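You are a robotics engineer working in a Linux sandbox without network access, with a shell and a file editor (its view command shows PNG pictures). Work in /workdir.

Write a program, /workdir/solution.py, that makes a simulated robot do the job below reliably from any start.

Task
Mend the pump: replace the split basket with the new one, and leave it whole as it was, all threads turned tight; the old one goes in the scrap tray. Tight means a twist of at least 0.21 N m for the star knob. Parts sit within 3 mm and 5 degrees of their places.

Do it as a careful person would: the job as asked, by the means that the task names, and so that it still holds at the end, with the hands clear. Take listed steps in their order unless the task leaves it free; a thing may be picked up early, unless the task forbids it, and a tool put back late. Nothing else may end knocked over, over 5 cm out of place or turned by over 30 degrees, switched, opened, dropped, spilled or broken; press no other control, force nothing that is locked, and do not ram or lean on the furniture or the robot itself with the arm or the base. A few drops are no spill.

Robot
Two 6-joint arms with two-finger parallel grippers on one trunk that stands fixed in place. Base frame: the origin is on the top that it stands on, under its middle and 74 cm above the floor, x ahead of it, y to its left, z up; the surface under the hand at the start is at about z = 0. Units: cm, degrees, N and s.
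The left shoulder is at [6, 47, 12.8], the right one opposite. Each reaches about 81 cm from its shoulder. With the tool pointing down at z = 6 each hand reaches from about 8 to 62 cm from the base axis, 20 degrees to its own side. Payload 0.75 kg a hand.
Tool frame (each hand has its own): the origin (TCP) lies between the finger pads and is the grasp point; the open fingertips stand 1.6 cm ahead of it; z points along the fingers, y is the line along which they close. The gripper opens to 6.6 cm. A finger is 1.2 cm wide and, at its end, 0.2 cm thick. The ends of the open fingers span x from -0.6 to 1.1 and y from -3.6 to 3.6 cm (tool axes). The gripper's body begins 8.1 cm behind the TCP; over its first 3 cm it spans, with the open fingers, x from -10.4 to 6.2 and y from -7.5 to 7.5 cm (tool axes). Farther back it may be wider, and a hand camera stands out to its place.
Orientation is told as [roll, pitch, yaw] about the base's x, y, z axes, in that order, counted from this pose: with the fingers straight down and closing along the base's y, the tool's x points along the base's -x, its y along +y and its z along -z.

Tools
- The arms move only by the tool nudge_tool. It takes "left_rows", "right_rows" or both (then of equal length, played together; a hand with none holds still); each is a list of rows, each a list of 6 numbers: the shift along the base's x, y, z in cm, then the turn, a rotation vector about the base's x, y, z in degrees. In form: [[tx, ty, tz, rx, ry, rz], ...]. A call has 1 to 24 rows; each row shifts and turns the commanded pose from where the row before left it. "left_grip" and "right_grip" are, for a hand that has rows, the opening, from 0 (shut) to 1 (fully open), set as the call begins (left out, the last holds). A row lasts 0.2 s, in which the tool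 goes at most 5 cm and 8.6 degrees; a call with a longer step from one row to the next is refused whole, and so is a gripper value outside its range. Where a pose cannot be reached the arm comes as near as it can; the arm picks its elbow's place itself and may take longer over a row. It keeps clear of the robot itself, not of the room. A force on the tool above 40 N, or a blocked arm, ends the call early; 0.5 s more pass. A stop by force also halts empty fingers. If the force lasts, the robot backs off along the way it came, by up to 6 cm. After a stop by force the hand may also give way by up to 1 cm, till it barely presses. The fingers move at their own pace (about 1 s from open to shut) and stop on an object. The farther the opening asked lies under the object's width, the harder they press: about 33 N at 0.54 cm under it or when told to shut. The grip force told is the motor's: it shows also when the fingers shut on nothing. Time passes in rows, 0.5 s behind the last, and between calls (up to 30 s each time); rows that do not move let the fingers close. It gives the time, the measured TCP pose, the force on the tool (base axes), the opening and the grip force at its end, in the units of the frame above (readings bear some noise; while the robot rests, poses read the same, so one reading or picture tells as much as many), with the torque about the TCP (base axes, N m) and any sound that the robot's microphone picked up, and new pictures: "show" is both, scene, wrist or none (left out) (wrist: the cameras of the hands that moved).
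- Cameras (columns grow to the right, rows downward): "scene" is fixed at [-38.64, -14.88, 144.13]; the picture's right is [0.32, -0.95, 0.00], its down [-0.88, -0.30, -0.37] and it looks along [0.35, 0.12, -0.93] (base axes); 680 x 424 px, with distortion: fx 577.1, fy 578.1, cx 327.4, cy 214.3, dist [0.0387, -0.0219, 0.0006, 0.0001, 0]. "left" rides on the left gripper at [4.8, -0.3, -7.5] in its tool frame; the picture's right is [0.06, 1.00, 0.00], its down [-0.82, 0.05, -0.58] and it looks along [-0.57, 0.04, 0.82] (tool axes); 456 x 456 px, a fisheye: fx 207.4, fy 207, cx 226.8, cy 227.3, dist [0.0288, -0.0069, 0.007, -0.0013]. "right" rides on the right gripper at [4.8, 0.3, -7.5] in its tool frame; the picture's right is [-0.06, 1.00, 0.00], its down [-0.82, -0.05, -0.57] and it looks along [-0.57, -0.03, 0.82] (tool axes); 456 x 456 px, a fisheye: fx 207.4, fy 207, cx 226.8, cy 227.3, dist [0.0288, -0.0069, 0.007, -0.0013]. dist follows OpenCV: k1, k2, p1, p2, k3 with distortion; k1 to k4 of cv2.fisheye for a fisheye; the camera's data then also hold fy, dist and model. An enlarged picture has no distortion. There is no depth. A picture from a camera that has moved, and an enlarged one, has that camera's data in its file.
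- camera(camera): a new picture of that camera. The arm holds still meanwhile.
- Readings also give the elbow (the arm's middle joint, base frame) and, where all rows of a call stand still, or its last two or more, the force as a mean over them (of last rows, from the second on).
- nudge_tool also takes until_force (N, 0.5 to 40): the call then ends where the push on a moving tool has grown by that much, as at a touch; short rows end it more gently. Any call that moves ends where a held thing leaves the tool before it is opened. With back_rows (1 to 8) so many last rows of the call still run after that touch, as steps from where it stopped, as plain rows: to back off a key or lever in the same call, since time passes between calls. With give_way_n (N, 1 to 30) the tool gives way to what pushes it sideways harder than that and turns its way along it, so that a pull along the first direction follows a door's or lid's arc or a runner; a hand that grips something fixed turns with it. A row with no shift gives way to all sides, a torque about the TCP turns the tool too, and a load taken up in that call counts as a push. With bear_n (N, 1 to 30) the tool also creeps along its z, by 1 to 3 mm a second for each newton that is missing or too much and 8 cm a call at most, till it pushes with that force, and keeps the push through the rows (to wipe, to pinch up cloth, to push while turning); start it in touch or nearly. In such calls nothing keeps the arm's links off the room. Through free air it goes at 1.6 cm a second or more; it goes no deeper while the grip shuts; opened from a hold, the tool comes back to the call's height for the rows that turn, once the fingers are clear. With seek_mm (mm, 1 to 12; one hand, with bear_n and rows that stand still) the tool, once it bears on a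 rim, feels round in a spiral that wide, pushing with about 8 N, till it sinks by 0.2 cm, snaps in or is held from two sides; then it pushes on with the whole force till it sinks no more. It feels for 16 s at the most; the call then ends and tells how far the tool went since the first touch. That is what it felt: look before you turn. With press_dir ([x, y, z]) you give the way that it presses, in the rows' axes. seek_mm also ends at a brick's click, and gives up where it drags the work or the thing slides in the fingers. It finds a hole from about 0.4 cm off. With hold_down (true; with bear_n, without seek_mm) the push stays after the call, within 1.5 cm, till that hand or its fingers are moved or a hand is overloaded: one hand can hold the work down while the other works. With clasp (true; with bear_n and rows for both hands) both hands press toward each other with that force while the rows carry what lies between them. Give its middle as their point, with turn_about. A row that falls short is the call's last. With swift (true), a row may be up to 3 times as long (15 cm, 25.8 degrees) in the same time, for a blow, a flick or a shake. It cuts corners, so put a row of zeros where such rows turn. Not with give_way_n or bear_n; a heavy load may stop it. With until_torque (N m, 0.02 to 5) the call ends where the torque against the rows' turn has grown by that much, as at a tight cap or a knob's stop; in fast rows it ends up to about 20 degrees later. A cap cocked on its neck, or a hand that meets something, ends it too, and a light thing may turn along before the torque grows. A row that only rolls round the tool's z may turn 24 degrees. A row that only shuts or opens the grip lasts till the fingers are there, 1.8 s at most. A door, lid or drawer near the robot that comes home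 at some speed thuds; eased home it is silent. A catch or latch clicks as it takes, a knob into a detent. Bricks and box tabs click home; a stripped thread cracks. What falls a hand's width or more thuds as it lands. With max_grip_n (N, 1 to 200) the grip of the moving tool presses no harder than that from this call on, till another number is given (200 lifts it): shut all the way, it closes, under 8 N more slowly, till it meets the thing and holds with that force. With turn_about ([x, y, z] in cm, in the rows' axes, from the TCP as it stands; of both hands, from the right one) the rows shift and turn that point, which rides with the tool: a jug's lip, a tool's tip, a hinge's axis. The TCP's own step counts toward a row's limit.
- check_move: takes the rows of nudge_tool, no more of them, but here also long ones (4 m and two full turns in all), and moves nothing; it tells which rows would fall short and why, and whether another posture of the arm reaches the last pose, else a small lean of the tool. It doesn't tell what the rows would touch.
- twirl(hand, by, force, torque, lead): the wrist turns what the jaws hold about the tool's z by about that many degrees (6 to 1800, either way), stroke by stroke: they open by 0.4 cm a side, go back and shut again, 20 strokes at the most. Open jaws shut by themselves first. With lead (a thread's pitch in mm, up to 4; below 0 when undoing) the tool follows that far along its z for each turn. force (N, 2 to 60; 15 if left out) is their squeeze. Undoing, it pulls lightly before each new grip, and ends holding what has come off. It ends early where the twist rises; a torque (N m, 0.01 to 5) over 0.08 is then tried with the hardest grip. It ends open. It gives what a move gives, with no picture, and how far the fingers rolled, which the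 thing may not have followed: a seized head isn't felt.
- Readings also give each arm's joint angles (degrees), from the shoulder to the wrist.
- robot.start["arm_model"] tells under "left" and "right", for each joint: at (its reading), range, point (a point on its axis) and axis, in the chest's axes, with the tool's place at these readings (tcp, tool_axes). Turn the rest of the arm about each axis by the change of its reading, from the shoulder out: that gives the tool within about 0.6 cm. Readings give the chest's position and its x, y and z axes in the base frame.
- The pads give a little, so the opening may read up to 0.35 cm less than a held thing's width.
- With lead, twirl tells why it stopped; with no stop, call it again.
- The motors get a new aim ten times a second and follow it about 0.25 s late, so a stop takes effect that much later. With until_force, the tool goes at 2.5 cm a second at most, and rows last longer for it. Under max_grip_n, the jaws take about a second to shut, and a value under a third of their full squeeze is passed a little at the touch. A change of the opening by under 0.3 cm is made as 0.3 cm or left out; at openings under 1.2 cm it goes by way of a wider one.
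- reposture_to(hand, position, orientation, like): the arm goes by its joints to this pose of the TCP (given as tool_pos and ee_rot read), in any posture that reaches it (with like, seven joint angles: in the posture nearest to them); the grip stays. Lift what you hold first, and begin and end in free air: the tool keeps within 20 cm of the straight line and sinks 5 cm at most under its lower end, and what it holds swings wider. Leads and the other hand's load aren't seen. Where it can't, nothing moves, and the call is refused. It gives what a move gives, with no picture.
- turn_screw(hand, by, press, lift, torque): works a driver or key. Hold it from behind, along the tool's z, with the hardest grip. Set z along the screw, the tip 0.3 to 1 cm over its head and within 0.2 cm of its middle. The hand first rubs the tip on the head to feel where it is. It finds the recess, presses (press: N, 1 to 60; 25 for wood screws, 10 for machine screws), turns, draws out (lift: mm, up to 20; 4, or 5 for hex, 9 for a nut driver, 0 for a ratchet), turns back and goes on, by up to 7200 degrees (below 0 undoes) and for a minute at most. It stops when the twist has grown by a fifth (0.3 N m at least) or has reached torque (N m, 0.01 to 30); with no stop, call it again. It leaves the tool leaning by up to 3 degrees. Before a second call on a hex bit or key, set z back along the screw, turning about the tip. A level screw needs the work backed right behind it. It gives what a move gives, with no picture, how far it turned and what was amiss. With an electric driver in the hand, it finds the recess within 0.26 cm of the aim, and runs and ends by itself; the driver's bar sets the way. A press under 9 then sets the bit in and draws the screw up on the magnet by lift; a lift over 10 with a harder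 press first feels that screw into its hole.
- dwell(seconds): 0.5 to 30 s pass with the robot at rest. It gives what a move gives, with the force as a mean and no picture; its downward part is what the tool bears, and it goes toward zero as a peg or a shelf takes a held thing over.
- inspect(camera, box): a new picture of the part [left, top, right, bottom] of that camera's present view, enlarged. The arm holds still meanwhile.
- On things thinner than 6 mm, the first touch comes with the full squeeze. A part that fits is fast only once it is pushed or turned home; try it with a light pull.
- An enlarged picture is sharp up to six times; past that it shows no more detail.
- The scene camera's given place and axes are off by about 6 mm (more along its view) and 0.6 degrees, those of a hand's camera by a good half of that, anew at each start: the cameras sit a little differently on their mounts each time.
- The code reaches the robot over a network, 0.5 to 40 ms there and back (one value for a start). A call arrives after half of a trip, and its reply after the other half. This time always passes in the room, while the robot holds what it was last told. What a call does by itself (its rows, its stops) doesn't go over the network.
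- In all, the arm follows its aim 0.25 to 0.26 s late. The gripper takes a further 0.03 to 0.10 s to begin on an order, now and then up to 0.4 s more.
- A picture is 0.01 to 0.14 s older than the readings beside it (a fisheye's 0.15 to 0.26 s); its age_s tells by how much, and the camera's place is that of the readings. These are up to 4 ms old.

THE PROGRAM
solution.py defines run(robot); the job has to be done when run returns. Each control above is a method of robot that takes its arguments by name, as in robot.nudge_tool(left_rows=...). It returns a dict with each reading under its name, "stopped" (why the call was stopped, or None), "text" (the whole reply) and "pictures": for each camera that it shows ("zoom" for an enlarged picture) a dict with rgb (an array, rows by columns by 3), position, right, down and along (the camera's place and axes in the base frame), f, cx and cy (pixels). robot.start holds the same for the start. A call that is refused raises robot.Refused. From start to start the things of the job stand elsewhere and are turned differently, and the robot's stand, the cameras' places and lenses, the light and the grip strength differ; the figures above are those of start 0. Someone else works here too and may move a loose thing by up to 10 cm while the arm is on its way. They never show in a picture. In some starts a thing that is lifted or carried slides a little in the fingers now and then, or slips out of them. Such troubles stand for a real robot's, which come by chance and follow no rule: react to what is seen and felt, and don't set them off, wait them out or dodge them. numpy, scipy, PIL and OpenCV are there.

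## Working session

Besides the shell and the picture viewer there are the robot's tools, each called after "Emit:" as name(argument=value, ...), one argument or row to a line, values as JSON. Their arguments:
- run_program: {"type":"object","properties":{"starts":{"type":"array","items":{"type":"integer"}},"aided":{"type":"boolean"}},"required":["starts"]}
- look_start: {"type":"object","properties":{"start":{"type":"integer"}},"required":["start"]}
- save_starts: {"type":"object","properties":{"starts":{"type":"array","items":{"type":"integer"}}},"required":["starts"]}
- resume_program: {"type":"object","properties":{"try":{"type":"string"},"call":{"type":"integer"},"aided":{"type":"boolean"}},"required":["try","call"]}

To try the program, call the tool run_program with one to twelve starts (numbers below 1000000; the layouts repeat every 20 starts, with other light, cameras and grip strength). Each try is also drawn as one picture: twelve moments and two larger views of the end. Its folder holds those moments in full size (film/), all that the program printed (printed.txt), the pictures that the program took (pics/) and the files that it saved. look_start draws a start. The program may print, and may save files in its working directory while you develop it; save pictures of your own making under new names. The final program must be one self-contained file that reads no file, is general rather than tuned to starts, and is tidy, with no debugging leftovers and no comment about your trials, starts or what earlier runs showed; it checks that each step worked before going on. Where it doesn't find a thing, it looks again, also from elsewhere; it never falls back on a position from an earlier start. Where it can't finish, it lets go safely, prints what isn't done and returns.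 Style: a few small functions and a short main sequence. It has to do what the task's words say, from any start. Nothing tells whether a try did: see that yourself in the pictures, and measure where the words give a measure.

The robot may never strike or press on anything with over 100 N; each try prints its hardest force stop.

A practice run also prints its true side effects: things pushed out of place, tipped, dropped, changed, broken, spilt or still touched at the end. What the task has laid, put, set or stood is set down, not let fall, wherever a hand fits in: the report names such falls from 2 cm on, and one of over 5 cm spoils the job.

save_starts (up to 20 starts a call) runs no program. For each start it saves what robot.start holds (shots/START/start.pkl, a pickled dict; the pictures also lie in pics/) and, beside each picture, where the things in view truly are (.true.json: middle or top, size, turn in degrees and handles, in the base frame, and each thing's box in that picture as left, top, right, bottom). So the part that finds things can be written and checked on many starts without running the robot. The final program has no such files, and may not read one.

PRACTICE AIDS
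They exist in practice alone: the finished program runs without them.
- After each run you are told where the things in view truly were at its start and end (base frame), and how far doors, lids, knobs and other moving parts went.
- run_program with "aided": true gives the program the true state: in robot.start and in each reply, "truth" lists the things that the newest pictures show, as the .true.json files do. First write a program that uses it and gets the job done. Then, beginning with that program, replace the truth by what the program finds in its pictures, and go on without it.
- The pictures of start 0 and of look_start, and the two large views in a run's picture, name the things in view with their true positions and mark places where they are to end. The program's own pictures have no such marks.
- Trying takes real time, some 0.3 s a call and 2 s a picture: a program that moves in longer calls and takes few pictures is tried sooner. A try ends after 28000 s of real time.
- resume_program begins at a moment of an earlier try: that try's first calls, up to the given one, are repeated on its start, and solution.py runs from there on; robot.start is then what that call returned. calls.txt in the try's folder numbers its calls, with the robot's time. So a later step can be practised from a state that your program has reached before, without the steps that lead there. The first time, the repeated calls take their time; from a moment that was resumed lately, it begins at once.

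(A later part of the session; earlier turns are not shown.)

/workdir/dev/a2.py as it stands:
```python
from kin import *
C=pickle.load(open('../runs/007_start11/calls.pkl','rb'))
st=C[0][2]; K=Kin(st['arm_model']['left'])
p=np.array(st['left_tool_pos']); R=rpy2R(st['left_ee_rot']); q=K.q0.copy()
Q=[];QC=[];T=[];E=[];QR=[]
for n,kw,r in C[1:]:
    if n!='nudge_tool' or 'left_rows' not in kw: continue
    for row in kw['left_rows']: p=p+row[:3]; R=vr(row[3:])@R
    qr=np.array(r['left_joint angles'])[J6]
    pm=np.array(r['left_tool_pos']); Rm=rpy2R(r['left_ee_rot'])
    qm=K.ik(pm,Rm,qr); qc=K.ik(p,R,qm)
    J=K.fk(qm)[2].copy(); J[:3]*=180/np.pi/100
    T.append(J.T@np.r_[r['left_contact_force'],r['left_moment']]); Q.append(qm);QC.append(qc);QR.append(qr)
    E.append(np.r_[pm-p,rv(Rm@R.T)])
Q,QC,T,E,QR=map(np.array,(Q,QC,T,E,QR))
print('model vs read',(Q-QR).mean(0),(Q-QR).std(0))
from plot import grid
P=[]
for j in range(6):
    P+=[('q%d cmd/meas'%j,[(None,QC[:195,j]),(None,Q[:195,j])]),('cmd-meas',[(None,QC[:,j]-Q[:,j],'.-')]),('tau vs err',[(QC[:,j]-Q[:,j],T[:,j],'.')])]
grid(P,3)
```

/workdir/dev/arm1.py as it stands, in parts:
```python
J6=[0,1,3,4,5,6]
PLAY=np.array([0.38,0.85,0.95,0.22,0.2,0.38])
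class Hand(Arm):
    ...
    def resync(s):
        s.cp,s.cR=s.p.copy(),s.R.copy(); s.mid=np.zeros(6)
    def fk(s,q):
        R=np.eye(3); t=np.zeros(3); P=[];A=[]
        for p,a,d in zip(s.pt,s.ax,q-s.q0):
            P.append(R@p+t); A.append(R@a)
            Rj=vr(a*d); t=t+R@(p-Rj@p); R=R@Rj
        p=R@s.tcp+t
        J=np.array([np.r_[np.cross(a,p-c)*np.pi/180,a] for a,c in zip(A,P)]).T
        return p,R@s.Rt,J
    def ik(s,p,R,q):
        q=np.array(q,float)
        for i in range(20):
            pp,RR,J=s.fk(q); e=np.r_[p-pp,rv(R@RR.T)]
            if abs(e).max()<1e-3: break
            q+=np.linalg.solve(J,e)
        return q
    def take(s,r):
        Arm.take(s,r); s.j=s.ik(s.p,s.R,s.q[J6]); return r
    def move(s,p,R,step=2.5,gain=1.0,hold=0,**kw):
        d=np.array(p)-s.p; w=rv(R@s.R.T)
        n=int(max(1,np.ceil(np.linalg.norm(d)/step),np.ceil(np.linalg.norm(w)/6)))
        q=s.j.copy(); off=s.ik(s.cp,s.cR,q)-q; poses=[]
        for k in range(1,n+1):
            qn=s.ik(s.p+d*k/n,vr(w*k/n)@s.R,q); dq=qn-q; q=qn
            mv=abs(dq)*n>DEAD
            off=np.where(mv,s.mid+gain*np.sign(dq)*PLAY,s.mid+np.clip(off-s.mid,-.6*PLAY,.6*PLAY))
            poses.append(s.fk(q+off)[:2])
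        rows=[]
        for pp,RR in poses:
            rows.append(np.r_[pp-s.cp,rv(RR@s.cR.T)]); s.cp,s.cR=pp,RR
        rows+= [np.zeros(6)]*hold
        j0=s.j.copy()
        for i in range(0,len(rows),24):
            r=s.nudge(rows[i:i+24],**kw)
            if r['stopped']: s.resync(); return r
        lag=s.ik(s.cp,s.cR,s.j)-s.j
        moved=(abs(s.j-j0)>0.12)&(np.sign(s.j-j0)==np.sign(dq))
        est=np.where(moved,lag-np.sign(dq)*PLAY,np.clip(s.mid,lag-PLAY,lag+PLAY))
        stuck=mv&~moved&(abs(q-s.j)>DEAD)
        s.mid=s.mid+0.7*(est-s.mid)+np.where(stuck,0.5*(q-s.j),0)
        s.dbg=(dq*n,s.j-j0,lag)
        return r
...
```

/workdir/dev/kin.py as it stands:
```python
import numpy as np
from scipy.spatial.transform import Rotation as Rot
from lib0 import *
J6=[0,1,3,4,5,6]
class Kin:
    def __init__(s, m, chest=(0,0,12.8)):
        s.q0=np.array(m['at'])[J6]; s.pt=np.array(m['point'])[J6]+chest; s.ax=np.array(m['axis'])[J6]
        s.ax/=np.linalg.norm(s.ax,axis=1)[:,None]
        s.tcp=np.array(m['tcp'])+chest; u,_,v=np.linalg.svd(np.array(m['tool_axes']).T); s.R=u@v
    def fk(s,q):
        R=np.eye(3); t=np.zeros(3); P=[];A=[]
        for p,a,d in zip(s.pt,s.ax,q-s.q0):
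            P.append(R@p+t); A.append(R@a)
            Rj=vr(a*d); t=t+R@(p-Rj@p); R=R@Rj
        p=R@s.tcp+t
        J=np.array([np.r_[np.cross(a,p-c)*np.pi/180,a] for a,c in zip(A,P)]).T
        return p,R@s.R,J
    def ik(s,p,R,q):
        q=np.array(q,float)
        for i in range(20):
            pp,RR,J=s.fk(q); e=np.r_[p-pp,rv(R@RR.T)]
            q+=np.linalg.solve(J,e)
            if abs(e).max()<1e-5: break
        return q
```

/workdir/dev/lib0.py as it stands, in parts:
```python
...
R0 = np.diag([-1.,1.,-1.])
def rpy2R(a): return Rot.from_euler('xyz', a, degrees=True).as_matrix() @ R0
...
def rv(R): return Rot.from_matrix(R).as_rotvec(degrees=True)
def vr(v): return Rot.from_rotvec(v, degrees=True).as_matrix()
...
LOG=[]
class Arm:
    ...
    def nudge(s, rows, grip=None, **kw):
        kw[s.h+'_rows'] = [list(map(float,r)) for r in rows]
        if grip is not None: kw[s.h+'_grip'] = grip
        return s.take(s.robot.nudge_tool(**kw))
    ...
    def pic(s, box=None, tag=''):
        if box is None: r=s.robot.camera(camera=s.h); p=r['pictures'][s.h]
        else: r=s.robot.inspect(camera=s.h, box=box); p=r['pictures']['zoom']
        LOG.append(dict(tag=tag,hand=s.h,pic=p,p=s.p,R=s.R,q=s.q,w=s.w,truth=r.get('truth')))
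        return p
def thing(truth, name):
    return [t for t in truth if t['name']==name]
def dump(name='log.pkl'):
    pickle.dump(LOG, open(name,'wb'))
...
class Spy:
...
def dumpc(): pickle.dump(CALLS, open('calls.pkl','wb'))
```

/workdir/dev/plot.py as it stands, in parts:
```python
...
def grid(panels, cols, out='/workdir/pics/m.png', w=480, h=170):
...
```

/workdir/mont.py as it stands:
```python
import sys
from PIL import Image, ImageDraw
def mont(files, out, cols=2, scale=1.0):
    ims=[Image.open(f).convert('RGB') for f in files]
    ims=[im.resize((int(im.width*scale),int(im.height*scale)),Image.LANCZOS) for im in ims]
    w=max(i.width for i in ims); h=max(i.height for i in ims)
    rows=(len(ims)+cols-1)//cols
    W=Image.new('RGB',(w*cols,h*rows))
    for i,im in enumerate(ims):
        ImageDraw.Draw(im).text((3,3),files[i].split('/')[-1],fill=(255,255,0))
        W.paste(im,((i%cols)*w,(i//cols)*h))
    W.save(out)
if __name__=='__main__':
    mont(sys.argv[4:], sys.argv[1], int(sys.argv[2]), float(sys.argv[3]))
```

```bash
cd /workdir/dev; sed -i '/^from plot/,$d' a2.py; cat > a3.py <<'EOF'
exec(open('a2.py').read())
calls=[(kw,r) for n,kw,r in C[1:] if n=='nudge_tool' and 'left_rows' in kw]
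for i in range(194,236):
    print(i,len(calls[i][0]['left_rows']),'%.1f'%(calls[i][1]['time_s']-calls[i-1][1]['time_s']),'dcmd',(QC[i]-QC[i-1])[[0,1,2,4]],'dq',(Q[i]-Q[i-1])[[0,1,2,4]],'lag',(QC[i]-Q[i])[[0,1,2,4]])
from plot import grid
P=[]
for j in (0,1,2,4):
    P+=[('q%d'%j,[(None,QC[:100,j],'.-'),(None,Q[:100,j],'.-')]),('q%d'%j,[(None,QC[96:194,j],'.-'),(None,Q[96:194,j],'.-')])]
grid(P,2,w=700,h=250)
EOF
python3 a3.py
```

```text
model vs read [ 0.   -0.   -0.01 -0.    0.    0.01] [0.04 0.05 0.07 0.04 0.06 0.05]
194 2 0.9 dcmd [-1.84 -6.    8.03 -4.44] dq [-1.61 -4.81  6.83 -4.04] lag [-0.42 -0.84  0.5  -0.15]
195 3 1.1 dcmd [-0.  0. -0.  0.] dq [ 0.03 -0.13  0.2  -0.07] lag [-0.45 -0.71  0.3  -0.08]
196 2 0.9 dcmd [-1.22  1.29  0.7  -2.75] dq [-1.32 -0.07  1.1  -2.93] lag [-0.35  0.65 -0.1   0.11]
197 2 1.0 dcmd [ 1.55  0.05  1.04 -1.63] dq [ 0.99  0.14  1.05 -1.77] lag [ 0.21  0.55 -0.12  0.24]
198 1 0.7 dcmd [-0.36 -0.55  1.16 -0.18] dq [ 0.16 -0.04  1.2  -0.19] lag [-0.32  0.04 -0.17  0.25]
199 3 1.2 dcmd [ 0.  0. -0.  0.] dq [ 0.    0.04  0.09 -0.01] lag [-0.32 -0.   -0.26  0.27]
200 2 0.9 dcmd [ 1.25 -1.22  1.38 -2.27] dq [ 0.86 -0.82  1.13 -1.71] lag [ 0.07 -0.4  -0.01 -0.3 ]
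201 3 1.1 dcmd [-2.05 -1.12 -0.44  0.02] dq [-1.56 -1.23  0.13 -0.47] lag [-0.42 -0.29 -0.59  0.19]
202 3 1.1 dcmd [ 0.87 -2.4   0.49  3.53] dq [ 0.35 -2.14  0.06  3.74] lag [ 0.1  -0.56 -0.16 -0.02]
203 3 1.1 dcmd [-0. -0.  0. -0.] dq [ 0.01 -0.07  0.05  0.02] lag [ 0.09 -0.49 -0.21 -0.04]
204 4 1.3 dcmd [-3.    0.04 -3.66  6.75] dq [-2.5  -0.26 -2.71  6.25] lag [-0.41 -0.19 -1.16  0.46]
205 5 1.6 dcmd [ -1.4   14.59 -23.12  13.42] dq [ -1.44  13.78 -23.5   13.73] lag [-0.36  0.62 -0.78  0.15]
206 5 1.5 dcmd [ 5.55  5.31 -1.37  2.88] dq [ 5.13  5.22 -1.48  2.81] lag [ 0.05  0.71 -0.67  0.22]
207 3 1.1 dcmd [-0. -0.  0. -0.] dq [ 0.04 -0.03  0.04 -0.04] lag [ 0.01  0.74 -0.71  0.26]
208 7 2.0 dcmd [-10.46 -13.17  16.28 -14.42] dq [-10.21 -11.95  15.73 -14.27] lag [-0.24 -0.47 -0.16  0.12]
209 4 1.3 dcmd [ 2.32  1.29 -7.04  0.58] dq [ 1.89  0.23 -6.28  0.45] lag [ 0.18  0.59 -0.92  0.24]
210 2 0.9 dcmd [ 1.86 -4.36 10.06 -8.47] dq [ 2.03 -3.09  8.93 -8.06] lag [ 0.01 -0.69  0.21 -0.18]
211 3 1.1 dcmd [ 0. -0.  0.  0.] dq [-0.01 -0.33  0.55 -0.35] lag [ 0.02 -0.36 -0.34  0.17]
212 3 1.1 dcmd [-5.59  1.52 -5.77  9.66] dq [-5.52  0.32 -4.76  9.23] lag [-0.05  0.85 -1.35  0.6 ]
213 1 0.7 dcmd [ 0.43  0.78 -1.16  0.94] dq [ 0.05  0.86 -1.4   1.05] lag [ 0.32  0.77 -1.12  0.49]
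214 6 1.7 dcmd [  8.93  10.03 -15.57  10.07] dq [  9.35  10.24 -15.98  10.63] lag [-0.1   0.57 -0.71 -0.07]
215 3 1.1 dcmd [ 0. -0. -0.  0.] dq [ 0.04  0.05 -0.15  0.01] lag [-0.14  0.52 -0.56 -0.08]
216 2 1.0 dcmd [ 0.77 -3.31  5.46 -6.01] dq [ 0.68 -2.73  6.   -6.79] lag [-0.04 -0.06 -1.1   0.71]
217 1 0.8 dcmd [ 0.84  0.74 -1.34  0.94] dq [ 0.76 -0.03 -0.24  0.68] lag [ 0.04  0.71 -2.19  0.97]
218 2 0.9 dcmd [-1.4  -0.24  0.3   1.99] dq [-1.21  0.04 -0.7   2.43] lag [-0.15  0.44 -1.2   0.52]
219 3 1.1 dcmd [ 0. -0.  0. -0.] dq [-0.01 -0.02  0.    0.01] lag [-0.15  0.45 -1.2   0.51]
220 1 0.7 dcmd [ 0.33  0.22  0.49 -0.66] dq [-0.04  0.06 -0.1  -0.27] lag [ 0.22  0.61 -0.6   0.12]
221 1 0.7 dcmd [-0.41  0.32 -1.26  1.11] dq [ 0.02  0.03 -0.42  0.66] lag [-0.21  0.89 -1.44  0.57]
222 3 1.3 dcmd [ -0.38   9.78 -16.16   7.24] dq [ -0.27  10.12 -16.47   7.4 ] lag [-0.32  0.55 -1.13  0.4 ]
223 3 1.1 dcmd [0. 0. 0. 0.] dq [0. 0. 0. 0.] lag [-0.32  0.55 -1.13  0.4 ]
224 6 1.8 dcmd [  1.25  -4.94  19.59 -17.51] dq [  0.85  -3.92  18.87 -17.1 ] lag [ 0.09 -0.48 -0.41 -0.02]
225 1 0.7 dcmd [ 0.02 -0.52  1.34 -1.08] dq [ 0.03 -0.27  0.95 -0.77] lag [ 0.08 -0.72 -0.02 -0.33]
226 3 1.1 dcmd [ 1.01  2.68 -0.43 -1.51] dq [ 0.97  0.84  1.16 -2.65] lag [ 0.12  1.11 -1.61  0.81]
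227 3 1.1 dcmd [ 0.  0. -0.  0.] dq [ 0.01  0.08 -0.07  0.09] lag [ 0.11  1.04 -1.54  0.73]
228 1 0.7 dcmd [ 0.21 -1.66  2.69 -1.32] dq [ 0.08 -0.15  1.93 -0.96] lag [ 0.24 -0.47 -0.77  0.37]
229 4 1.3 dcmd [ -3.89   8.25 -19.23  14.57] dq [ -3.51   6.44 -17.17  13.41] lag [-0.14  1.33 -2.83  1.54]
230 1 0.8 dcmd [ 0.34 -2.47  5.44 -3.13] dq [ 0.03 -0.5   3.29 -2.08] lag [ 0.16 -0.64 -0.68  0.49]
231 3 1.2 dcmd [-0. -0.  0. -0.] dq [ 0.   -0.14  0.24 -0.1 ] lag [ 0.16 -0.5  -0.93  0.58]
232 2 0.9 dcmd [-1.65  3.96 -9.53  5.35] dq [-1.27  2.63 -8.85  5.4 ] lag [-0.21  0.83 -1.61  0.53]
233 1 0.9 dcmd [ 0.27  0.02  0.73 -0.17] dq [-0.06  0.19  0.15 -0.03] lag [ 0.12  0.67 -1.03  0.39]
234 5 1.5 dcmd [ 6.12 -4.2   9.78 -3.96] dq [ 6.25 -2.83  9.05 -3.86] lag [-0.01 -0.7  -0.3   0.3 ]
235 3 1.1 dcmd [ 0.  0. -0.  0.] dq [-0.01 -0.05  0.07 -0.02] lag [-0.   -0.65 -0.37  0.32]
```

View /workdir/pics/m.png

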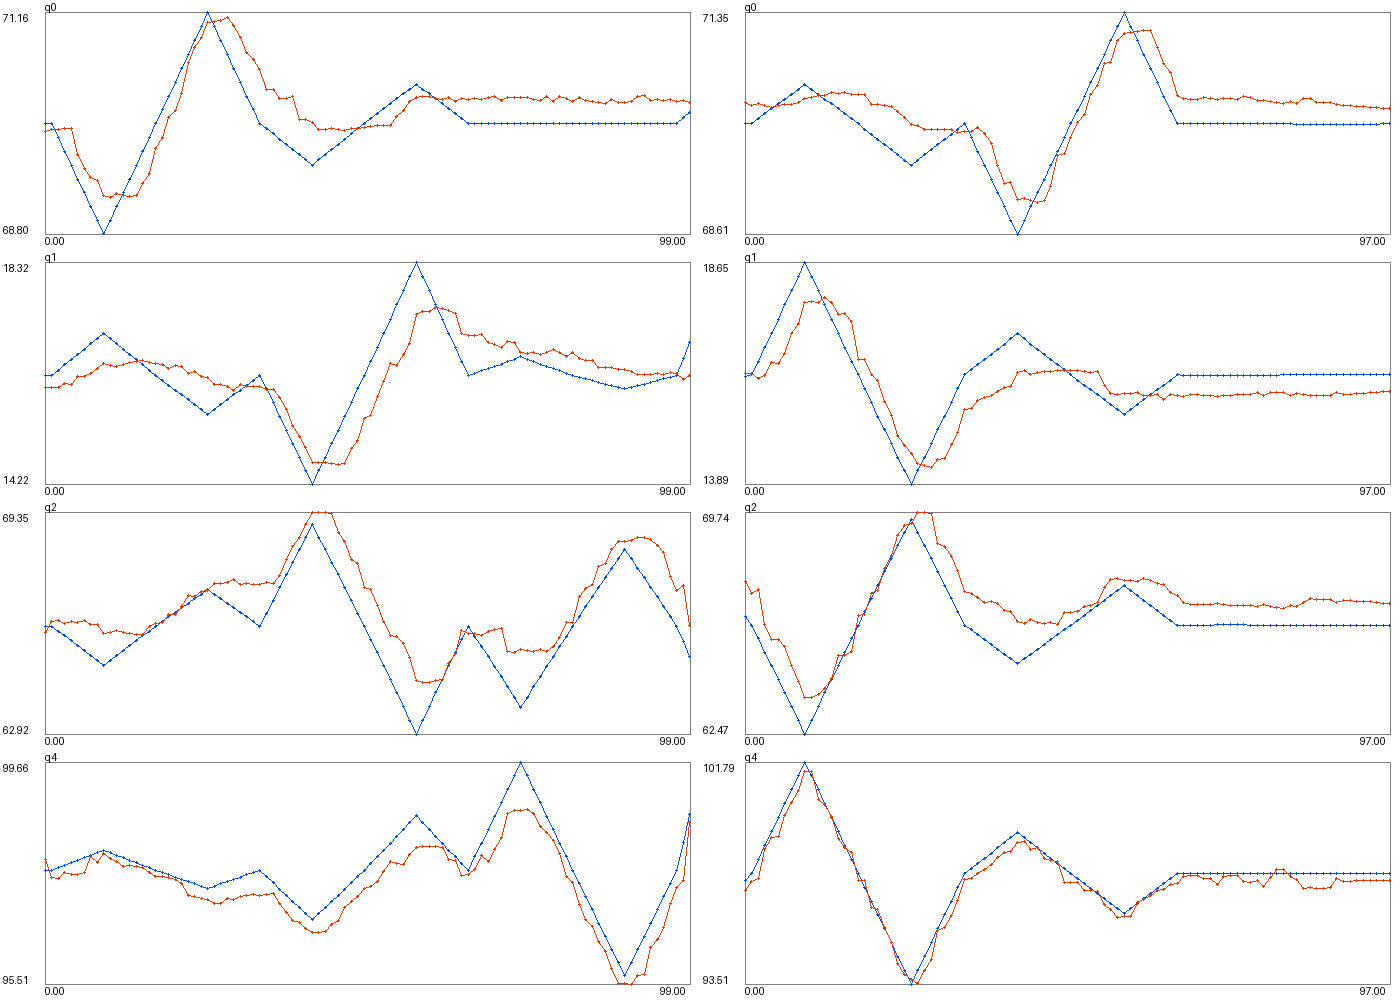

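```bash
cd /workdir; python3 - <<'EOF'
s=open('dev/arm1.py').read()
i=s.index('    def move(')
s=s[:i]+'''    def move(s,p,R,step=2.5,kap=0.8,hold=0,**kw):
        d=np.array(p)-s.p; w=rv(R@s.R.T)
        n=int(max(1,np.ceil(np.linalg.norm(d)/step),np.ceil(np.linalg.norm(w)/6)))
        q=j0=s.j.copy(); st=s.st.copy(); rows=[]; pp,RR=s.p,s.R; extra=np.zeros(6)
        for k in range(1,n+1):
            qn=s.ik(s.p+d*k/n,vr(w*k/n)@s.R,q); dq=qn-q; q=qn
            want=np.where(abs(dq)*n>DEAD,np.sign(dq),st)
            extra=kap*(want-s.st)*PLAY; st=want
            p2,R2,_=s.fk(q+extra)
            rows.append(np.r_[p2-pp,rv(R2@RR.T)]); pp,RR=p2,R2
        rows+= [np.zeros(6)]*hold
        for i in range(0,len(rows),24):
            r=s.nudge(rows[i:i+24],**kw)
            if r['stopped']: s.st[:]=0; return r
        s.st=np.clip(s.st+(q+extra-s.j)/PLAY,-1,1)
        far=abs(s.j-j0)>1.5*PLAY
        s.st=np.where(far,st,s.st)
        return r
    def settle(s,p,R,tol=0.05,tries=6,vb=False,fine=0.0,**kw):
        es=[]
        for i in range(tries):
            e=p-s.p
            if i and np.linalg.norm(e[:2])<fine and abs(e[2])<0.2:
                z=s.R[:,2]; t=np.cross(z,[e[0],e[1],0])/20*57.3
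                y=rv(R@s.R.T)@z*z
                s.move(s.p+np.cross(t/57.3,z*20),vr(t+y)@s.R,**kw); tag='*'
            else: s.move(p,R,**kw); tag=''
            e=np.linalg.norm((s.p-p)[:2]); ez=(s.p-p)[2]; a=np.linalg.norm(rv(R@s.R.T)); es.append('%s%.2f/%.2f/%.1f'%(tag,e,ez,a))
            if e<tol and abs(ez)<0.2 and a<0.8: break
        if vb: print(' '.join(es))
DEAD=np.array([0.03,0.04,0.05,0.08,0.06,0.15])
'''
s=s.replace("PLAY=np.array([0.38,0.85,0.95,0.22,0.2,0.38])","PLAY=np.array([0.27,0.65,0.6,0.2,0.15,0.3])").replace("s.cp,s.cR=s.p.copy(),s.R.copy(); s.mid=np.zeros(6)","s.st=np.zeros(6)")
open('dev/arm1.py','w').write(s)
EOF
cat > dev/e3.py <<'EOF'
def run(robot):
    robot=Spy(robot); rng=np.random.default_rng(1)
    L=Hand(robot,'left'); Rr=Hand(robot,'right')
    c=np.array(thing(robot.start['truth'],'strainer lid')[0]['centre']); c[2]=0
    Rr.move([28,-40,32],R0); L.take(Rr.r)
    for kap,fine,hold in ((0.8,0,0),(0.8,0.2,0),(1.0,0.2,1),(0.5,0.25,0)):
        print('kap',kap,'fine',fine,'hold',hold)
        for i in range(6):
            L.settle(c+[0,6.8,22]+rng.normal(size=3)*[1,1,1]*(1.5 if i%2 else 0.4),R0,vb=True,kap=kap,fine=fine,hold=hold,tries=7)
    V=[([0,6.8,24],[0,0,0]),([0,6.8,20],[0,0,0]),([0,0,27],[0,0,0]),([8,2,22],[0,0,0]),([4,12,22],[0,0,-60]),([10,14,20],[0,0,-90]),([10,4,24],[0,0,90]),([0,6.8,24],[0,0,60]),([-2,14,16],[-25,0,-80]),([6,16,14],[-40,0,-90]),([0,6.8,24],[0,0,0])]
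    for k,(d,a) in enumerate(V):
        L.settle(c+d,rpy2R(a),vb=True,fine=0.2)
        L.pic(tag=str(k)); L.pic(box=[100,30,356,286],tag=str(k)+'z')
    L.move([24,40,34],R0); Rr.take(L.r)
    V=[([0,-6.8,24],[0,0,0]),([0,-2,26],[0,0,0]),([8,-4,22],[0,0,0]),([4,-12,22],[0,0,60]),([10,-14,20],[0,0,90]),([6,-16,14],[40,0,90]),([0,-6.8,24],[0,0,0])]
    for k,(d,a) in enumerate(V):
        Rr.settle(c+d,rpy2R(a),vb=True,fine=0.2)
        Rr.pic(tag=str(k)); Rr.pic(box=[100,30,356,286],tag=str(k)+'z')
    dump(); dumpc()
EOF
cat dev/lib0.py dev/arm1.py dev/e3.py > solution.py
```

```text
(no output)
```

Emit:
run_program(
  starts=[14],
  aided=true,
)

```text
start 14: the program crashed; ended at 168 s after 211 calls; force stops 0; side effects: none; picture: runs/009_start14/film.png
truly, at the start (base frame, cm): new basket middle [16.7, 25.0, 4.0], turned -103.0 degrees; strainer lid middle [21.0, 4.0, 14.4], turned -90.0 degrees; star knob middle [21.0, 10.8, 15.1], turned -90.0 degrees; star knob middle [21.0, -2.8, 15.1], turned -90.0 degrees; poolpump scrap top [21.7, -19.5, 0.4], turned -116.0 degrees; pool pump middle [31.4, 4.0, 7.3], turned -90.0 degrees; pool pump leaflet middle [43.8, 36.5, 13.3], turned -108.0 degrees; scrap tray middle [21.7, -19.5, 1.4], turned -116.0 degrees
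truly, at the end (base frame, cm): new basket middle [16.7, 25.0, 4.0], turned -103.0 degrees; strainer lid middle [21.0, 4.0, 14.4], turned -90.0 degrees; star knob middle [21.0, 10.8, 15.1], turned -90.0 degrees; star knob middle [21.0, -2.8, 15.1], turned -90.0 degrees; poolpump scrap top [21.7, -19.5, 0.4], turned -116.0 degrees; pool pump middle [31.4, 4.0, 7.3], turned -90.0 degrees; pool pump leaflet middle [44.6, 36.4, 13.3], turned -106.0 degrees; scrap tray middle [21.7, -19.5, 1.4], turned -116.0 degrees
0.04/0.2 0.18/-0.15/0.2 *0.05/-0.25/0.6 0.12/-0.18/0.6 *0.10/-0.05/0.4 *0.13/-0.03/0.4 *0.02/-0.01/0.2
0.12/0.10/0.9 *0.01/0.13/0.4
0.25/-0.11/0.4 *0.16/-0.12/0.9 *0.10/-0.14/0.6 *0.01/-0.10/0.1
0.13/0.01/0.5 *0.15/-0.01/0.5 *0.11/0.00/0.7 *0.06/0.06/0.8 *0.19/0.01/0.6 *0.07/0.03/0.6 *0.10/0.03/0.6
0.14/0.11/0.5 *0.01/0.07/0.6
0.32/0.06/0.4 0.12/-0.05/0.3 *0.20/-0.07/0.5 *0.10/-0.11/0.7 *0.10/-0.10/0.7 *0.04/-0.07/1.3 *0.03/-0.06/1.1
0.12/0.09/0.5 *0.18/0.15/0.5 *0.16/0.21/0.7 0.09/0.12/0.1 *0.09/0.01/0.2 *0.14/0.01/0.5
0.25/-0.45/0.6 0.14/0.08/0.2 *0.05/0.42/0.5 0.21/0.28/0.4 0.17/-0.16/0.4 *0.16/-0.19/0.7
0.19/-0.04/0.4 *0.21/-0.01/0.4 0.05/-0.31/0.6 0.08/0.23/0.5 0.22/-0.08/0.5 0.10/0.17/0.4
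0.22/0.35/0.6 0.16/-0.10/0.1 *0.00/-0.09/0.5
0.21/-0.01/1.6 0.16/-0.09/0.4 *0.10/-0.04/0.4 *0.11/-0.03/0.4 *0.15/0.00/0.7 *0.05/-0.01/0.2
0.03/-0.09/1.1 *0.03/-0.09/1.1 *0.08/-0.08/1.1 *0.08/-0.09/1.4 *0.04/-0.08/1.2 *0.06/-0.10/1.3
0.22/-0.08/3.2 0.08/-0.25/0.8 0.07/-0.04/0.4 *0.09/-0.04/0.4 *0.10/-0.03/0.3 *0.09/-0.01/0.8
0.31/0.69/1.5 0.11/-0.02/0.3 *0.15/-0.04/0.6 *0.04/-0.12/1.1 *0.12/-0.21/0.9 0.33/0.15/0.3
0.25/0.08/2.2 0.05/-0.08/0.3 *0.05/-0.04/0.3 *0.02/-0.05/0.2
0.05/0.23/0.5 0.08/-0.01/0.5 *0.09/-0.04/0.5 *0.08/-0.12/0.6 *0.01/-0.09/0.8
0.09/-0.38/2.5 0.10/-0.25/0.5 0.12/0.19/0.6 *0.06/0.30/1.1 0.18/0.30/0.4 0.13/-0.03/0.2
0.35/-0.92/1.4 0.23/-0.27/0.6 0.06/0.05/0.1 *0.13/-0.02/0.1 *0.07/-0.04/0.5 *0.18/0.18/0.4
Traceback (most recent call last):
  File "solution.py", line 130, in run
    Rr.settle(c+d,rpy2R(a),vb=True,fine=0.2)
    ~~~~~~~~~^^^^^^^^^^^^^^^^^^^^^^^^^^^^^^^
  File "solution.py", line 109, in settle
    else: s.move(p,R,**kw); tag=''
          ~~~~~~^^^^^^^^^^
  File "solution.py", line 95, in move
    r=s.nudge(rows[i:i+24],**kw)
  File "solution.py", line 23, in nudge
    return s.take(s.robot.nudge_tool(**kw))
                  ~~~~~~~~~~~~~~~~~~^^^^^^
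  File "solution.py", line 52, in g
    r=f(**kw); CALLS.append((n,kw,{k:v for k,v in r.items() if k!='pictures'})); return r
Refused: row 1 steps farther than a row can; nothing moved
```

```bash
cd /workdir; head -28 runs/009_start14/printed.txt
```

```text
kap 0.8 fine 0 hold 0
0.35/-0.31/0.6 0.09/0.04/0.4 0.13/-0.13/0.4 0.10/-0.09/0.2 0.04/0.09/0.2
0.25/0.12/0.5 0.08/0.03/0.3 0.13/0.18/0.2 0.10/0.02/0.4 0.10/-0.05/0.3 0.11/-0.05/0.5 0.03/0.06/0.5
0.31/0.18/0.2 0.22/0.01/0.2 0.03/0.00/0.2
0.16/-0.10/0.2 0.10/-0.03/0.1 0.12/-0.02/0.7 0.25/-0.06/0.3 0.12/-0.05/0.5 0.16/0.19/0.2 0.04/-0.13/0.2
0.14/-0.28/0.8 0.09/0.02/0.3 0.10/0.37/0.6 0.13/0.05/0.5 0.03/-0.17/0.2
0.12/0.13/0.2 0.11/0.03/0.3 0.15/-0.15/0.3 0.05/-0.06/0.2 0.05/0.04/0.1
kap 0.8 fine 0.2 hold 0
0.09/-0.07/0.5 *0.08/-0.01/0.5 *0.02/0.04/0.3
0.05/0.03/0.3
0.18/0.28/0.5 0.05/0.08/0.2
0.12/-0.24/0.4 0.08/-0.16/0.4 *0.06/-0.10/0.2 *0.11/-0.08/0.3 *0.11/-0.08/0.3 *0.18/-0.07/0.9 *0.06/-0.07/0.4
0.43/-0.02/0.2 0.09/0.06/0.4 *0.10/0.07/0.3 *0.07/0.07/0.6 *0.09/0.03/0.6 *0.02/0.11/0.5
0.34/-0.12/0.4 0.04/-0.00/0.2
kap 1.0 fine 0.2 hold 1
0.10/0.10/0.4 *0.08/0.09/0.5 *0.07/0.05/0.5 *0.12/-0.08/1.0 *0.25/-0.13/0.6 0.31/0.53/0.8 0.20/-0.36/0.6
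0.16/0.02/0.4 *0.13/0.01/0.6 *0.16/0.02/0.9 *0.08/0.04/0.2 *0.08/0.01/0.7 *0.09/0.01/0.4 *0.04/0.00/0.4
0.24/-0.27/0.3 0.04/0.04/0.3
0.20/-0.25/0.3 0.20/0.25/0.3 0.14/0.02/0.2 *0.03/-0.08/0.5
0.35/0.12/0.2 0.15/0.16/0.6 *0.10/0.25/0.9 0.19/-0.11/0.5 *0.06/-0.29/0.2 0.13/0.08/0.4 *0.18/0.09/0.6
0.30/0.09/0.5 0.16/-0.04/0.1 *0.06/-0.06/0.6 *0.07/-0.05/0.6 *0.07/-0.05/0.6 *0.13/-0.01/1.2 *0.01/0.04/0.9
kap 0.5 fine 0.25 hold 0
0.38/-0.04/0.2 0.18/-0.15/0.2 *0.05/-0.25/0.6 0.12/-0.18/0.6 *0.10/-0.05/0.4 *0.13/-0.03/0.4 *0.02/-0.01/0.2
0.12/0.10/0.9 *0.01/0.13/0.4
0.25/-0.11/0.4 *0.16/-0.12/0.9 *0.10/-0.14/0.6 *0.01/-0.10/0.1
0.13/0.01/0.5 *0.15/-0.01/0.5 *0.11/0.00/0.7 *0.06/0.06/0.8 *0.19/0.01/0.6 *0.07/0.03/0.6 *0.10/0.03/0.6
0.14/0.11/0.5 *0.01/0.07/0.6
0.32/0.06/0.4 0.12/-0.05/0.3 *0.20/-0.07/0.5 *0.10/-0.11/0.7 *0.10/-0.10/0.7 *0.04/-0.07/1.3 *0.03/-0.06/1.1
```

```bash
cd /workdir; ls runs/009_start14/pics/*.png | xargs -n1 basename | tr '\n' ' '; python3 mont.py pics/m.png 4 0.95 $(ls runs/009_start14/pics/*zoom.png | sed -n '1p;2p;3p;4p;5p;6p;7p;9p;10p;12p;15p;16p')
```

```text
000_left.png 000_right.png 000_scene.png 142_left.png 143_zoom.png 151_left.png 152_zoom.png 159_left.png 160_zoom.png 165_left.png 166_zoom.png 174_left.png 175_zoom.png 183_left.png 184_zoom.png 193_left.png 194_zoom.png 202_left.png 203_zoom.png 209_left.png 210_zoom.png 216_left.png 217_zoom.png 225_left.png 226_zoom.png 235_right.png 236_zoom.png 
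```

View /workdir/pics/m.png

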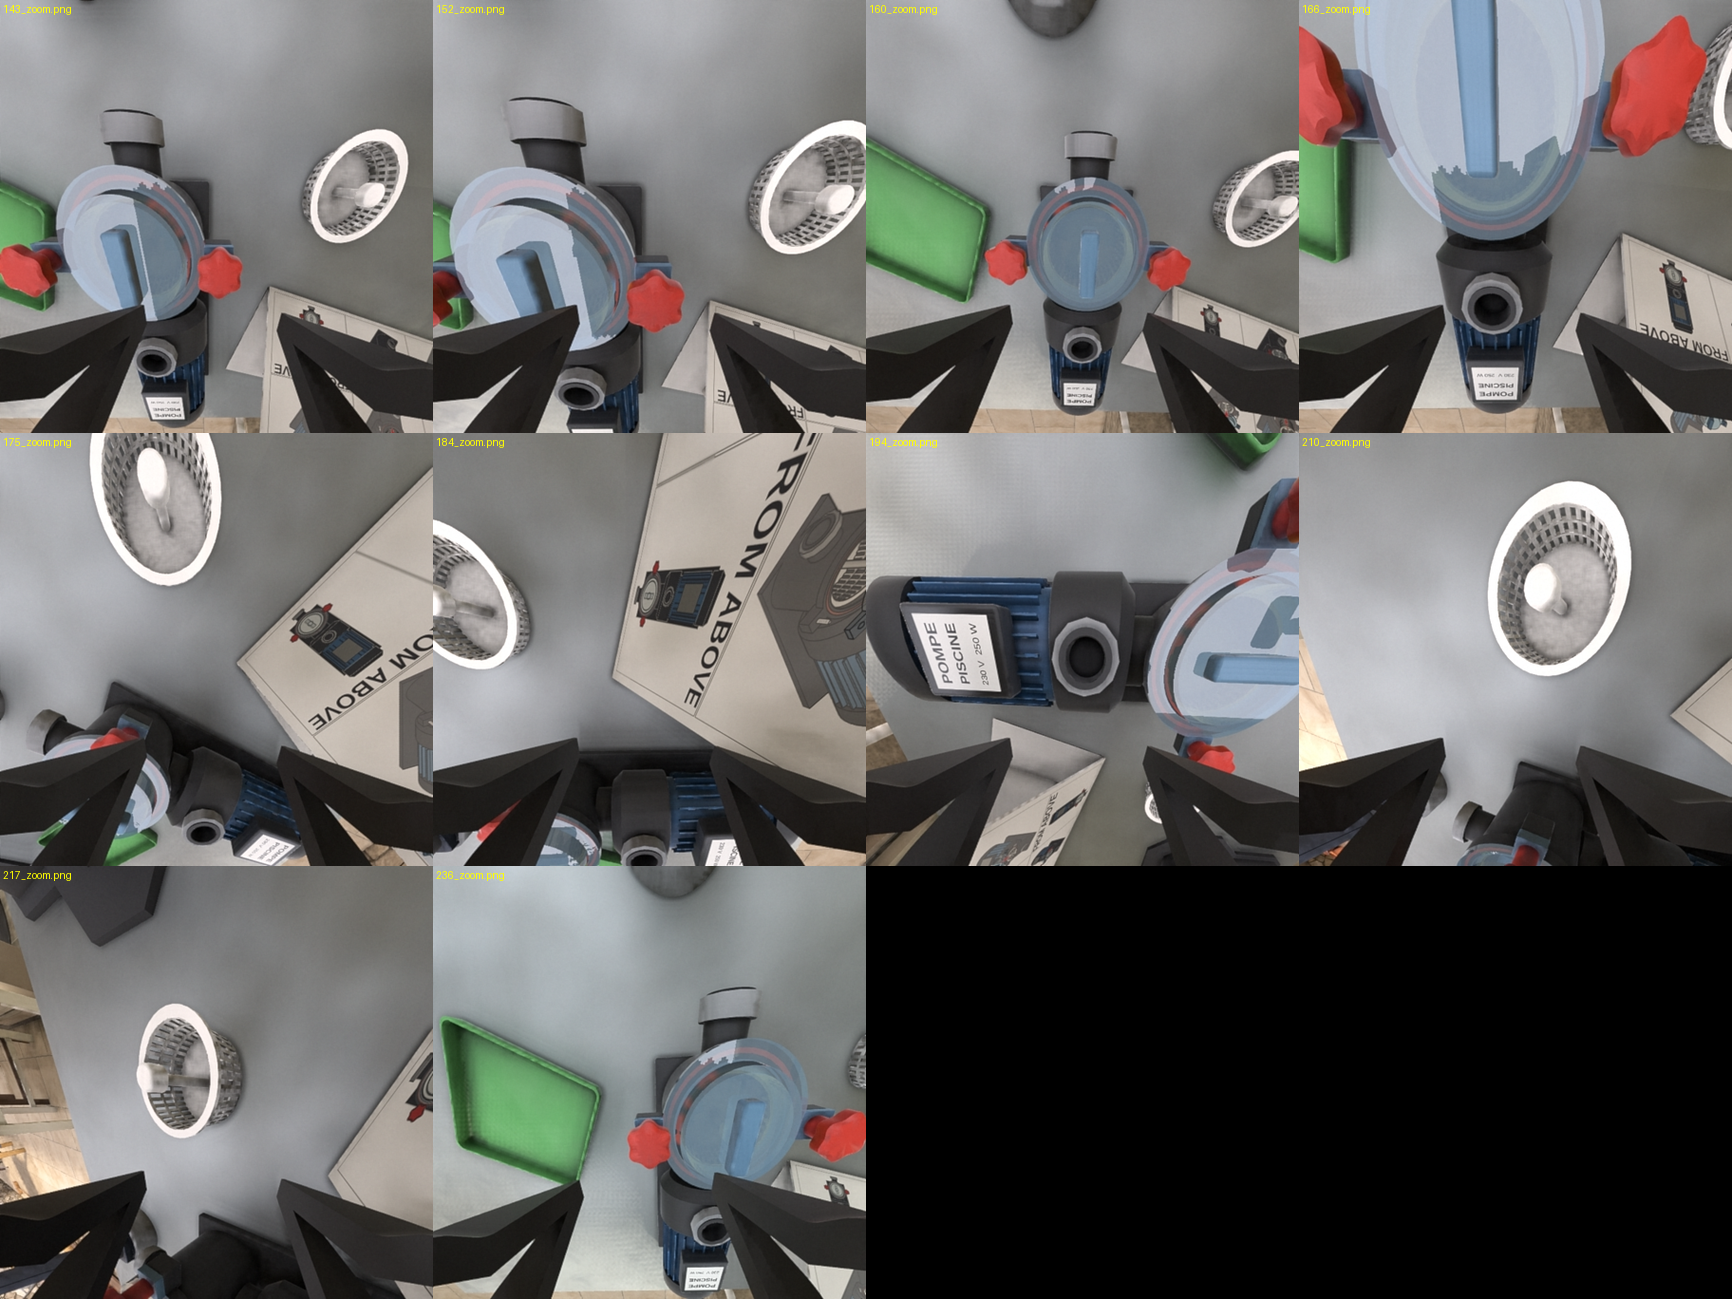

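```bash
cd /workdir; cat > dev/e4.py <<'EOF'
def proj(p, P):
    d = np.array(P) - p["position"]
    x, y, z = d @ p["right"], d @ p["down"], d @ p["along"]
    return p["cx"] + p["f"]*x/z, p["cy"] + p["f"]*y/z, z
def run(robot):
    L=Hand(robot,'left'); Rr=Hand(robot,'right')
    c=np.array(thing(robot.start['truth'],'strainer lid')[0]['centre']); c[2]=0
    Rr.move([32,-50,32],R0,step=4); L.take(Rr.r); L.move([22,50,34],R0,step=4)
    p = robot.start["pictures"]["scene"]
    for d,R in (([10,0,8],21),([0,0,11],10),([16,0,11],12)):
        u,v,z = proj(p, c+d); h = p["f"]*R/z
        b = [int(max(0,u-h)),int(max(0,v-h)),int(min(679,u+h)),int(min(423,v+h))]
        r = robot.inspect(camera="scene", box=b)
        LOG.append(dict(tag='scene',hand=None,pic=r['pictures']['zoom'],truth=robot.start['truth']))
    dump()
EOF
cat dev/lib0.py dev/arm1.py dev/e4.py > solution.py
```

```text
(no output)
```

Emit:
run_program(
  starts=[4,13,14,16],
  aided=true,
)

```text
start 4: the program ran to its end; ended at 3 s after 5 calls; force stops 0; side effects: none; picture: runs/010_start4/film.png
truly, at the start (base frame, cm): new basket middle [29.7, 30.3, 4.0], turned 27.0 degrees; strainer lid middle [26.0, 4.0, 14.4], turned -90.0 degrees; star knob middle [26.0, 10.8, 15.1], turned -90.0 degrees; star knob middle [26.0, -2.8, 15.1], turned -90.0 degrees; poolpump scrap top [39.5, -26.5, 0.4], turned -94.0 degrees; pool pump middle [36.4, 4.0, 7.3], turned -90.0 degrees; pool pump leaflet middle [52.2, 38.8, 13.3], turned -75.0 degrees; scrap tray middle [39.5, -26.5, 1.4], turned -94.0 degrees
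truly, at the end (base frame, cm): new basket middle [29.7, 30.3, 4.0], turned 27.0 degrees; strainer lid middle [26.0, 4.0, 14.4], turned -90.0 degrees; star knob middle [26.0, 10.8, 15.1], turned -90.0 degrees; star knob middle [26.0, -2.8, 15.1], turned -90.0 degrees; poolpump scrap top [39.5, -26.5, 0.4], turned -94.0 degrees; scrap tray middle [39.5, -26.5, 1.4], turned -94.0 degrees; pool pump leaflet middle [52.2, 38.8, 13.3], turned -75.0 degrees; garden sliding door middle [51.7, 81.3, 39.4], slid to 125.0 (shut 0.0, open 125.0)
truly, parts that move: garden sliding door slides from 0 (shut) to 1250 (open) mm: 1250 at the start, 1250 to 1250 on the way, 1250 at the end

start 13: the program ran to its end; ended at 5 s after 5 calls; force stops 0; side effects: none; picture: runs/010_start13/film.png
truly, at the start (base frame, cm): new basket middle [12.7, 21.6, 4.0], turned -178.0 degrees; strainer lid middle [16.0, 4.0, 14.4], turned -90.0 degrees; star knob middle [16.0, 10.8, 15.1], turned -90.0 degrees; star knob middle [16.0, -2.8, 15.1], turned -90.0 degrees; poolpump scrap top [21.8, -27.5, 0.4], turned -77.0 degrees; pool pump middle [26.4, 4.0, 7.3], turned -90.0 degrees; pool pump leaflet middle [43.6, 40.1, 13.3], turned -97.0 degrees; scrap tray middle [21.8, -27.5, 1.4], turned -77.0 degrees
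truly, at the end (base frame, cm): new basket middle [12.7, 21.6, 4.0], turned -178.0 degrees; strainer lid middle [16.0, 4.0, 14.4], turned -90.0 degrees; star knob middle [16.0, 10.8, 15.1], turned -90.0 degrees; star knob middle [16.0, -2.8, 15.1], turned -90.0 degrees; poolpump scrap top [21.8, -27.5, 0.4], turned -77.0 degrees; pool pump leaflet middle [43.6, 40.1, 13.3], turned -97.0 degrees; garden sliding door middle [41.7, 81.3, 39.4], slid to 125.0 (shut 0.0, open 125.0); scrap tray middle [21.8, -27.5, 1.4], turned -77.0 degrees
truly, parts that move: garden sliding door slides from 0 (shut) to 1250 (open) mm: 1250 at the start, 1250 to 1250 on the way, 1250 at the end

start 14: the program ran to its end; ended at 3 s after 5 calls; force stops 0; side effects: none; picture: runs/010_start14/film.png
truly, at the start (base frame, cm): new basket middle [16.7, 25.0, 4.0], turned -103.0 degrees; strainer lid middle [21.0, 4.0, 14.4], turned -90.0 degrees; star knob middle [21.0, 10.8, 15.1], turned -90.0 degrees; star knob middle [21.0, -2.8, 15.1], turned -90.0 degrees; poolpump scrap top [21.7, -19.5, 0.4], turned -116.0 degrees; pool pump middle [31.4, 4.0, 7.3], turned -90.0 degrees; pool pump leaflet middle [43.8, 36.5, 13.3], turned -108.0 degrees; scrap tray middle [21.7, -19.5, 1.4], turned -116.0 degrees
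truly, at the end (base frame, cm): new basket middle [16.7, 25.0, 4.0], turned -103.0 degrees; strainer lid middle [21.0, 4.0, 14.4], turned -90.0 degrees; star knob middle [21.0, 10.8, 15.1], turned -90.0 degrees; star knob middle [21.0, -2.8, 15.1], turned -90.0 degrees; poolpump scrap top [21.7, -19.5, 0.4], turned -116.0 degrees; pool pump leaflet middle [43.8, 36.5, 13.3], turned -108.0 degrees; garden sliding door middle [46.7, 81.3, 39.4], slid to 125.0 (shut 0.0, open 125.0)
truly, parts that move: garden sliding door slides from 0 (shut) to 1250 (open) mm: 1250 at the start, 1250 to 1250 on the way, 1250 at the end

start 16: the program ran to its end; ended at 5 s after 5 calls; force stops 0; side effects: none; picture: runs/010_start16/film.png
truly, at the start (base frame, cm): new basket middle [19.7, 23.8, 4.0], turned -6.0 degrees; strainer lid middle [21.0, -1.0, 14.4], turned -90.0 degrees; star knob middle [21.0, 5.8, 15.1], turned -90.0 degrees; star knob middle [21.0, -7.8, 15.1], turned -90.0 degrees; poolpump scrap top [15.9, -29.0, 0.4], turned -115.0 degrees; pool pump middle [31.4, -1.0, 7.3], turned -90.0 degrees; scrap tray middle [15.9, -29.0, 1.4], turned -115.0 degrees; pool pump leaflet middle [39.0, 36.4, 13.3], turned -94.0 degrees
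truly, at the end (base frame, cm): new basket middle [19.7, 23.8, 4.0], turned -6.0 degrees; strainer lid middle [21.0, -1.0, 14.4], turned -90.0 degrees; star knob middle [21.0, 5.8, 15.1], turned -90.0 degrees; star knob middle [21.0, -7.8, 15.1], turned -90.0 degrees; poolpump scrap top [15.9, -29.0, 0.4], turned -115.0 degrees; pool pump leaflet middle [39.0, 36.4, 13.3], turned -94.0 degrees; garden sliding door middle [46.7, 76.3, 39.4], slid to 125.0 (shut 0.0, open 125.0); scrap tray middle [15.9, -29.0, 1.4], turned -115.0 degrees
truly, parts that move: garden sliding door slides from 0 (shut) to 1250 (open) mm: 1250 at the start, 1250 to 1250 on the way, 1250 at the end
```

```bash
cd /workdir; python3 mont.py pics/m.png 3 1.0 runs/010_start{4,13,14,16}/pics/*zoom.png
```

```text
(no output)
```

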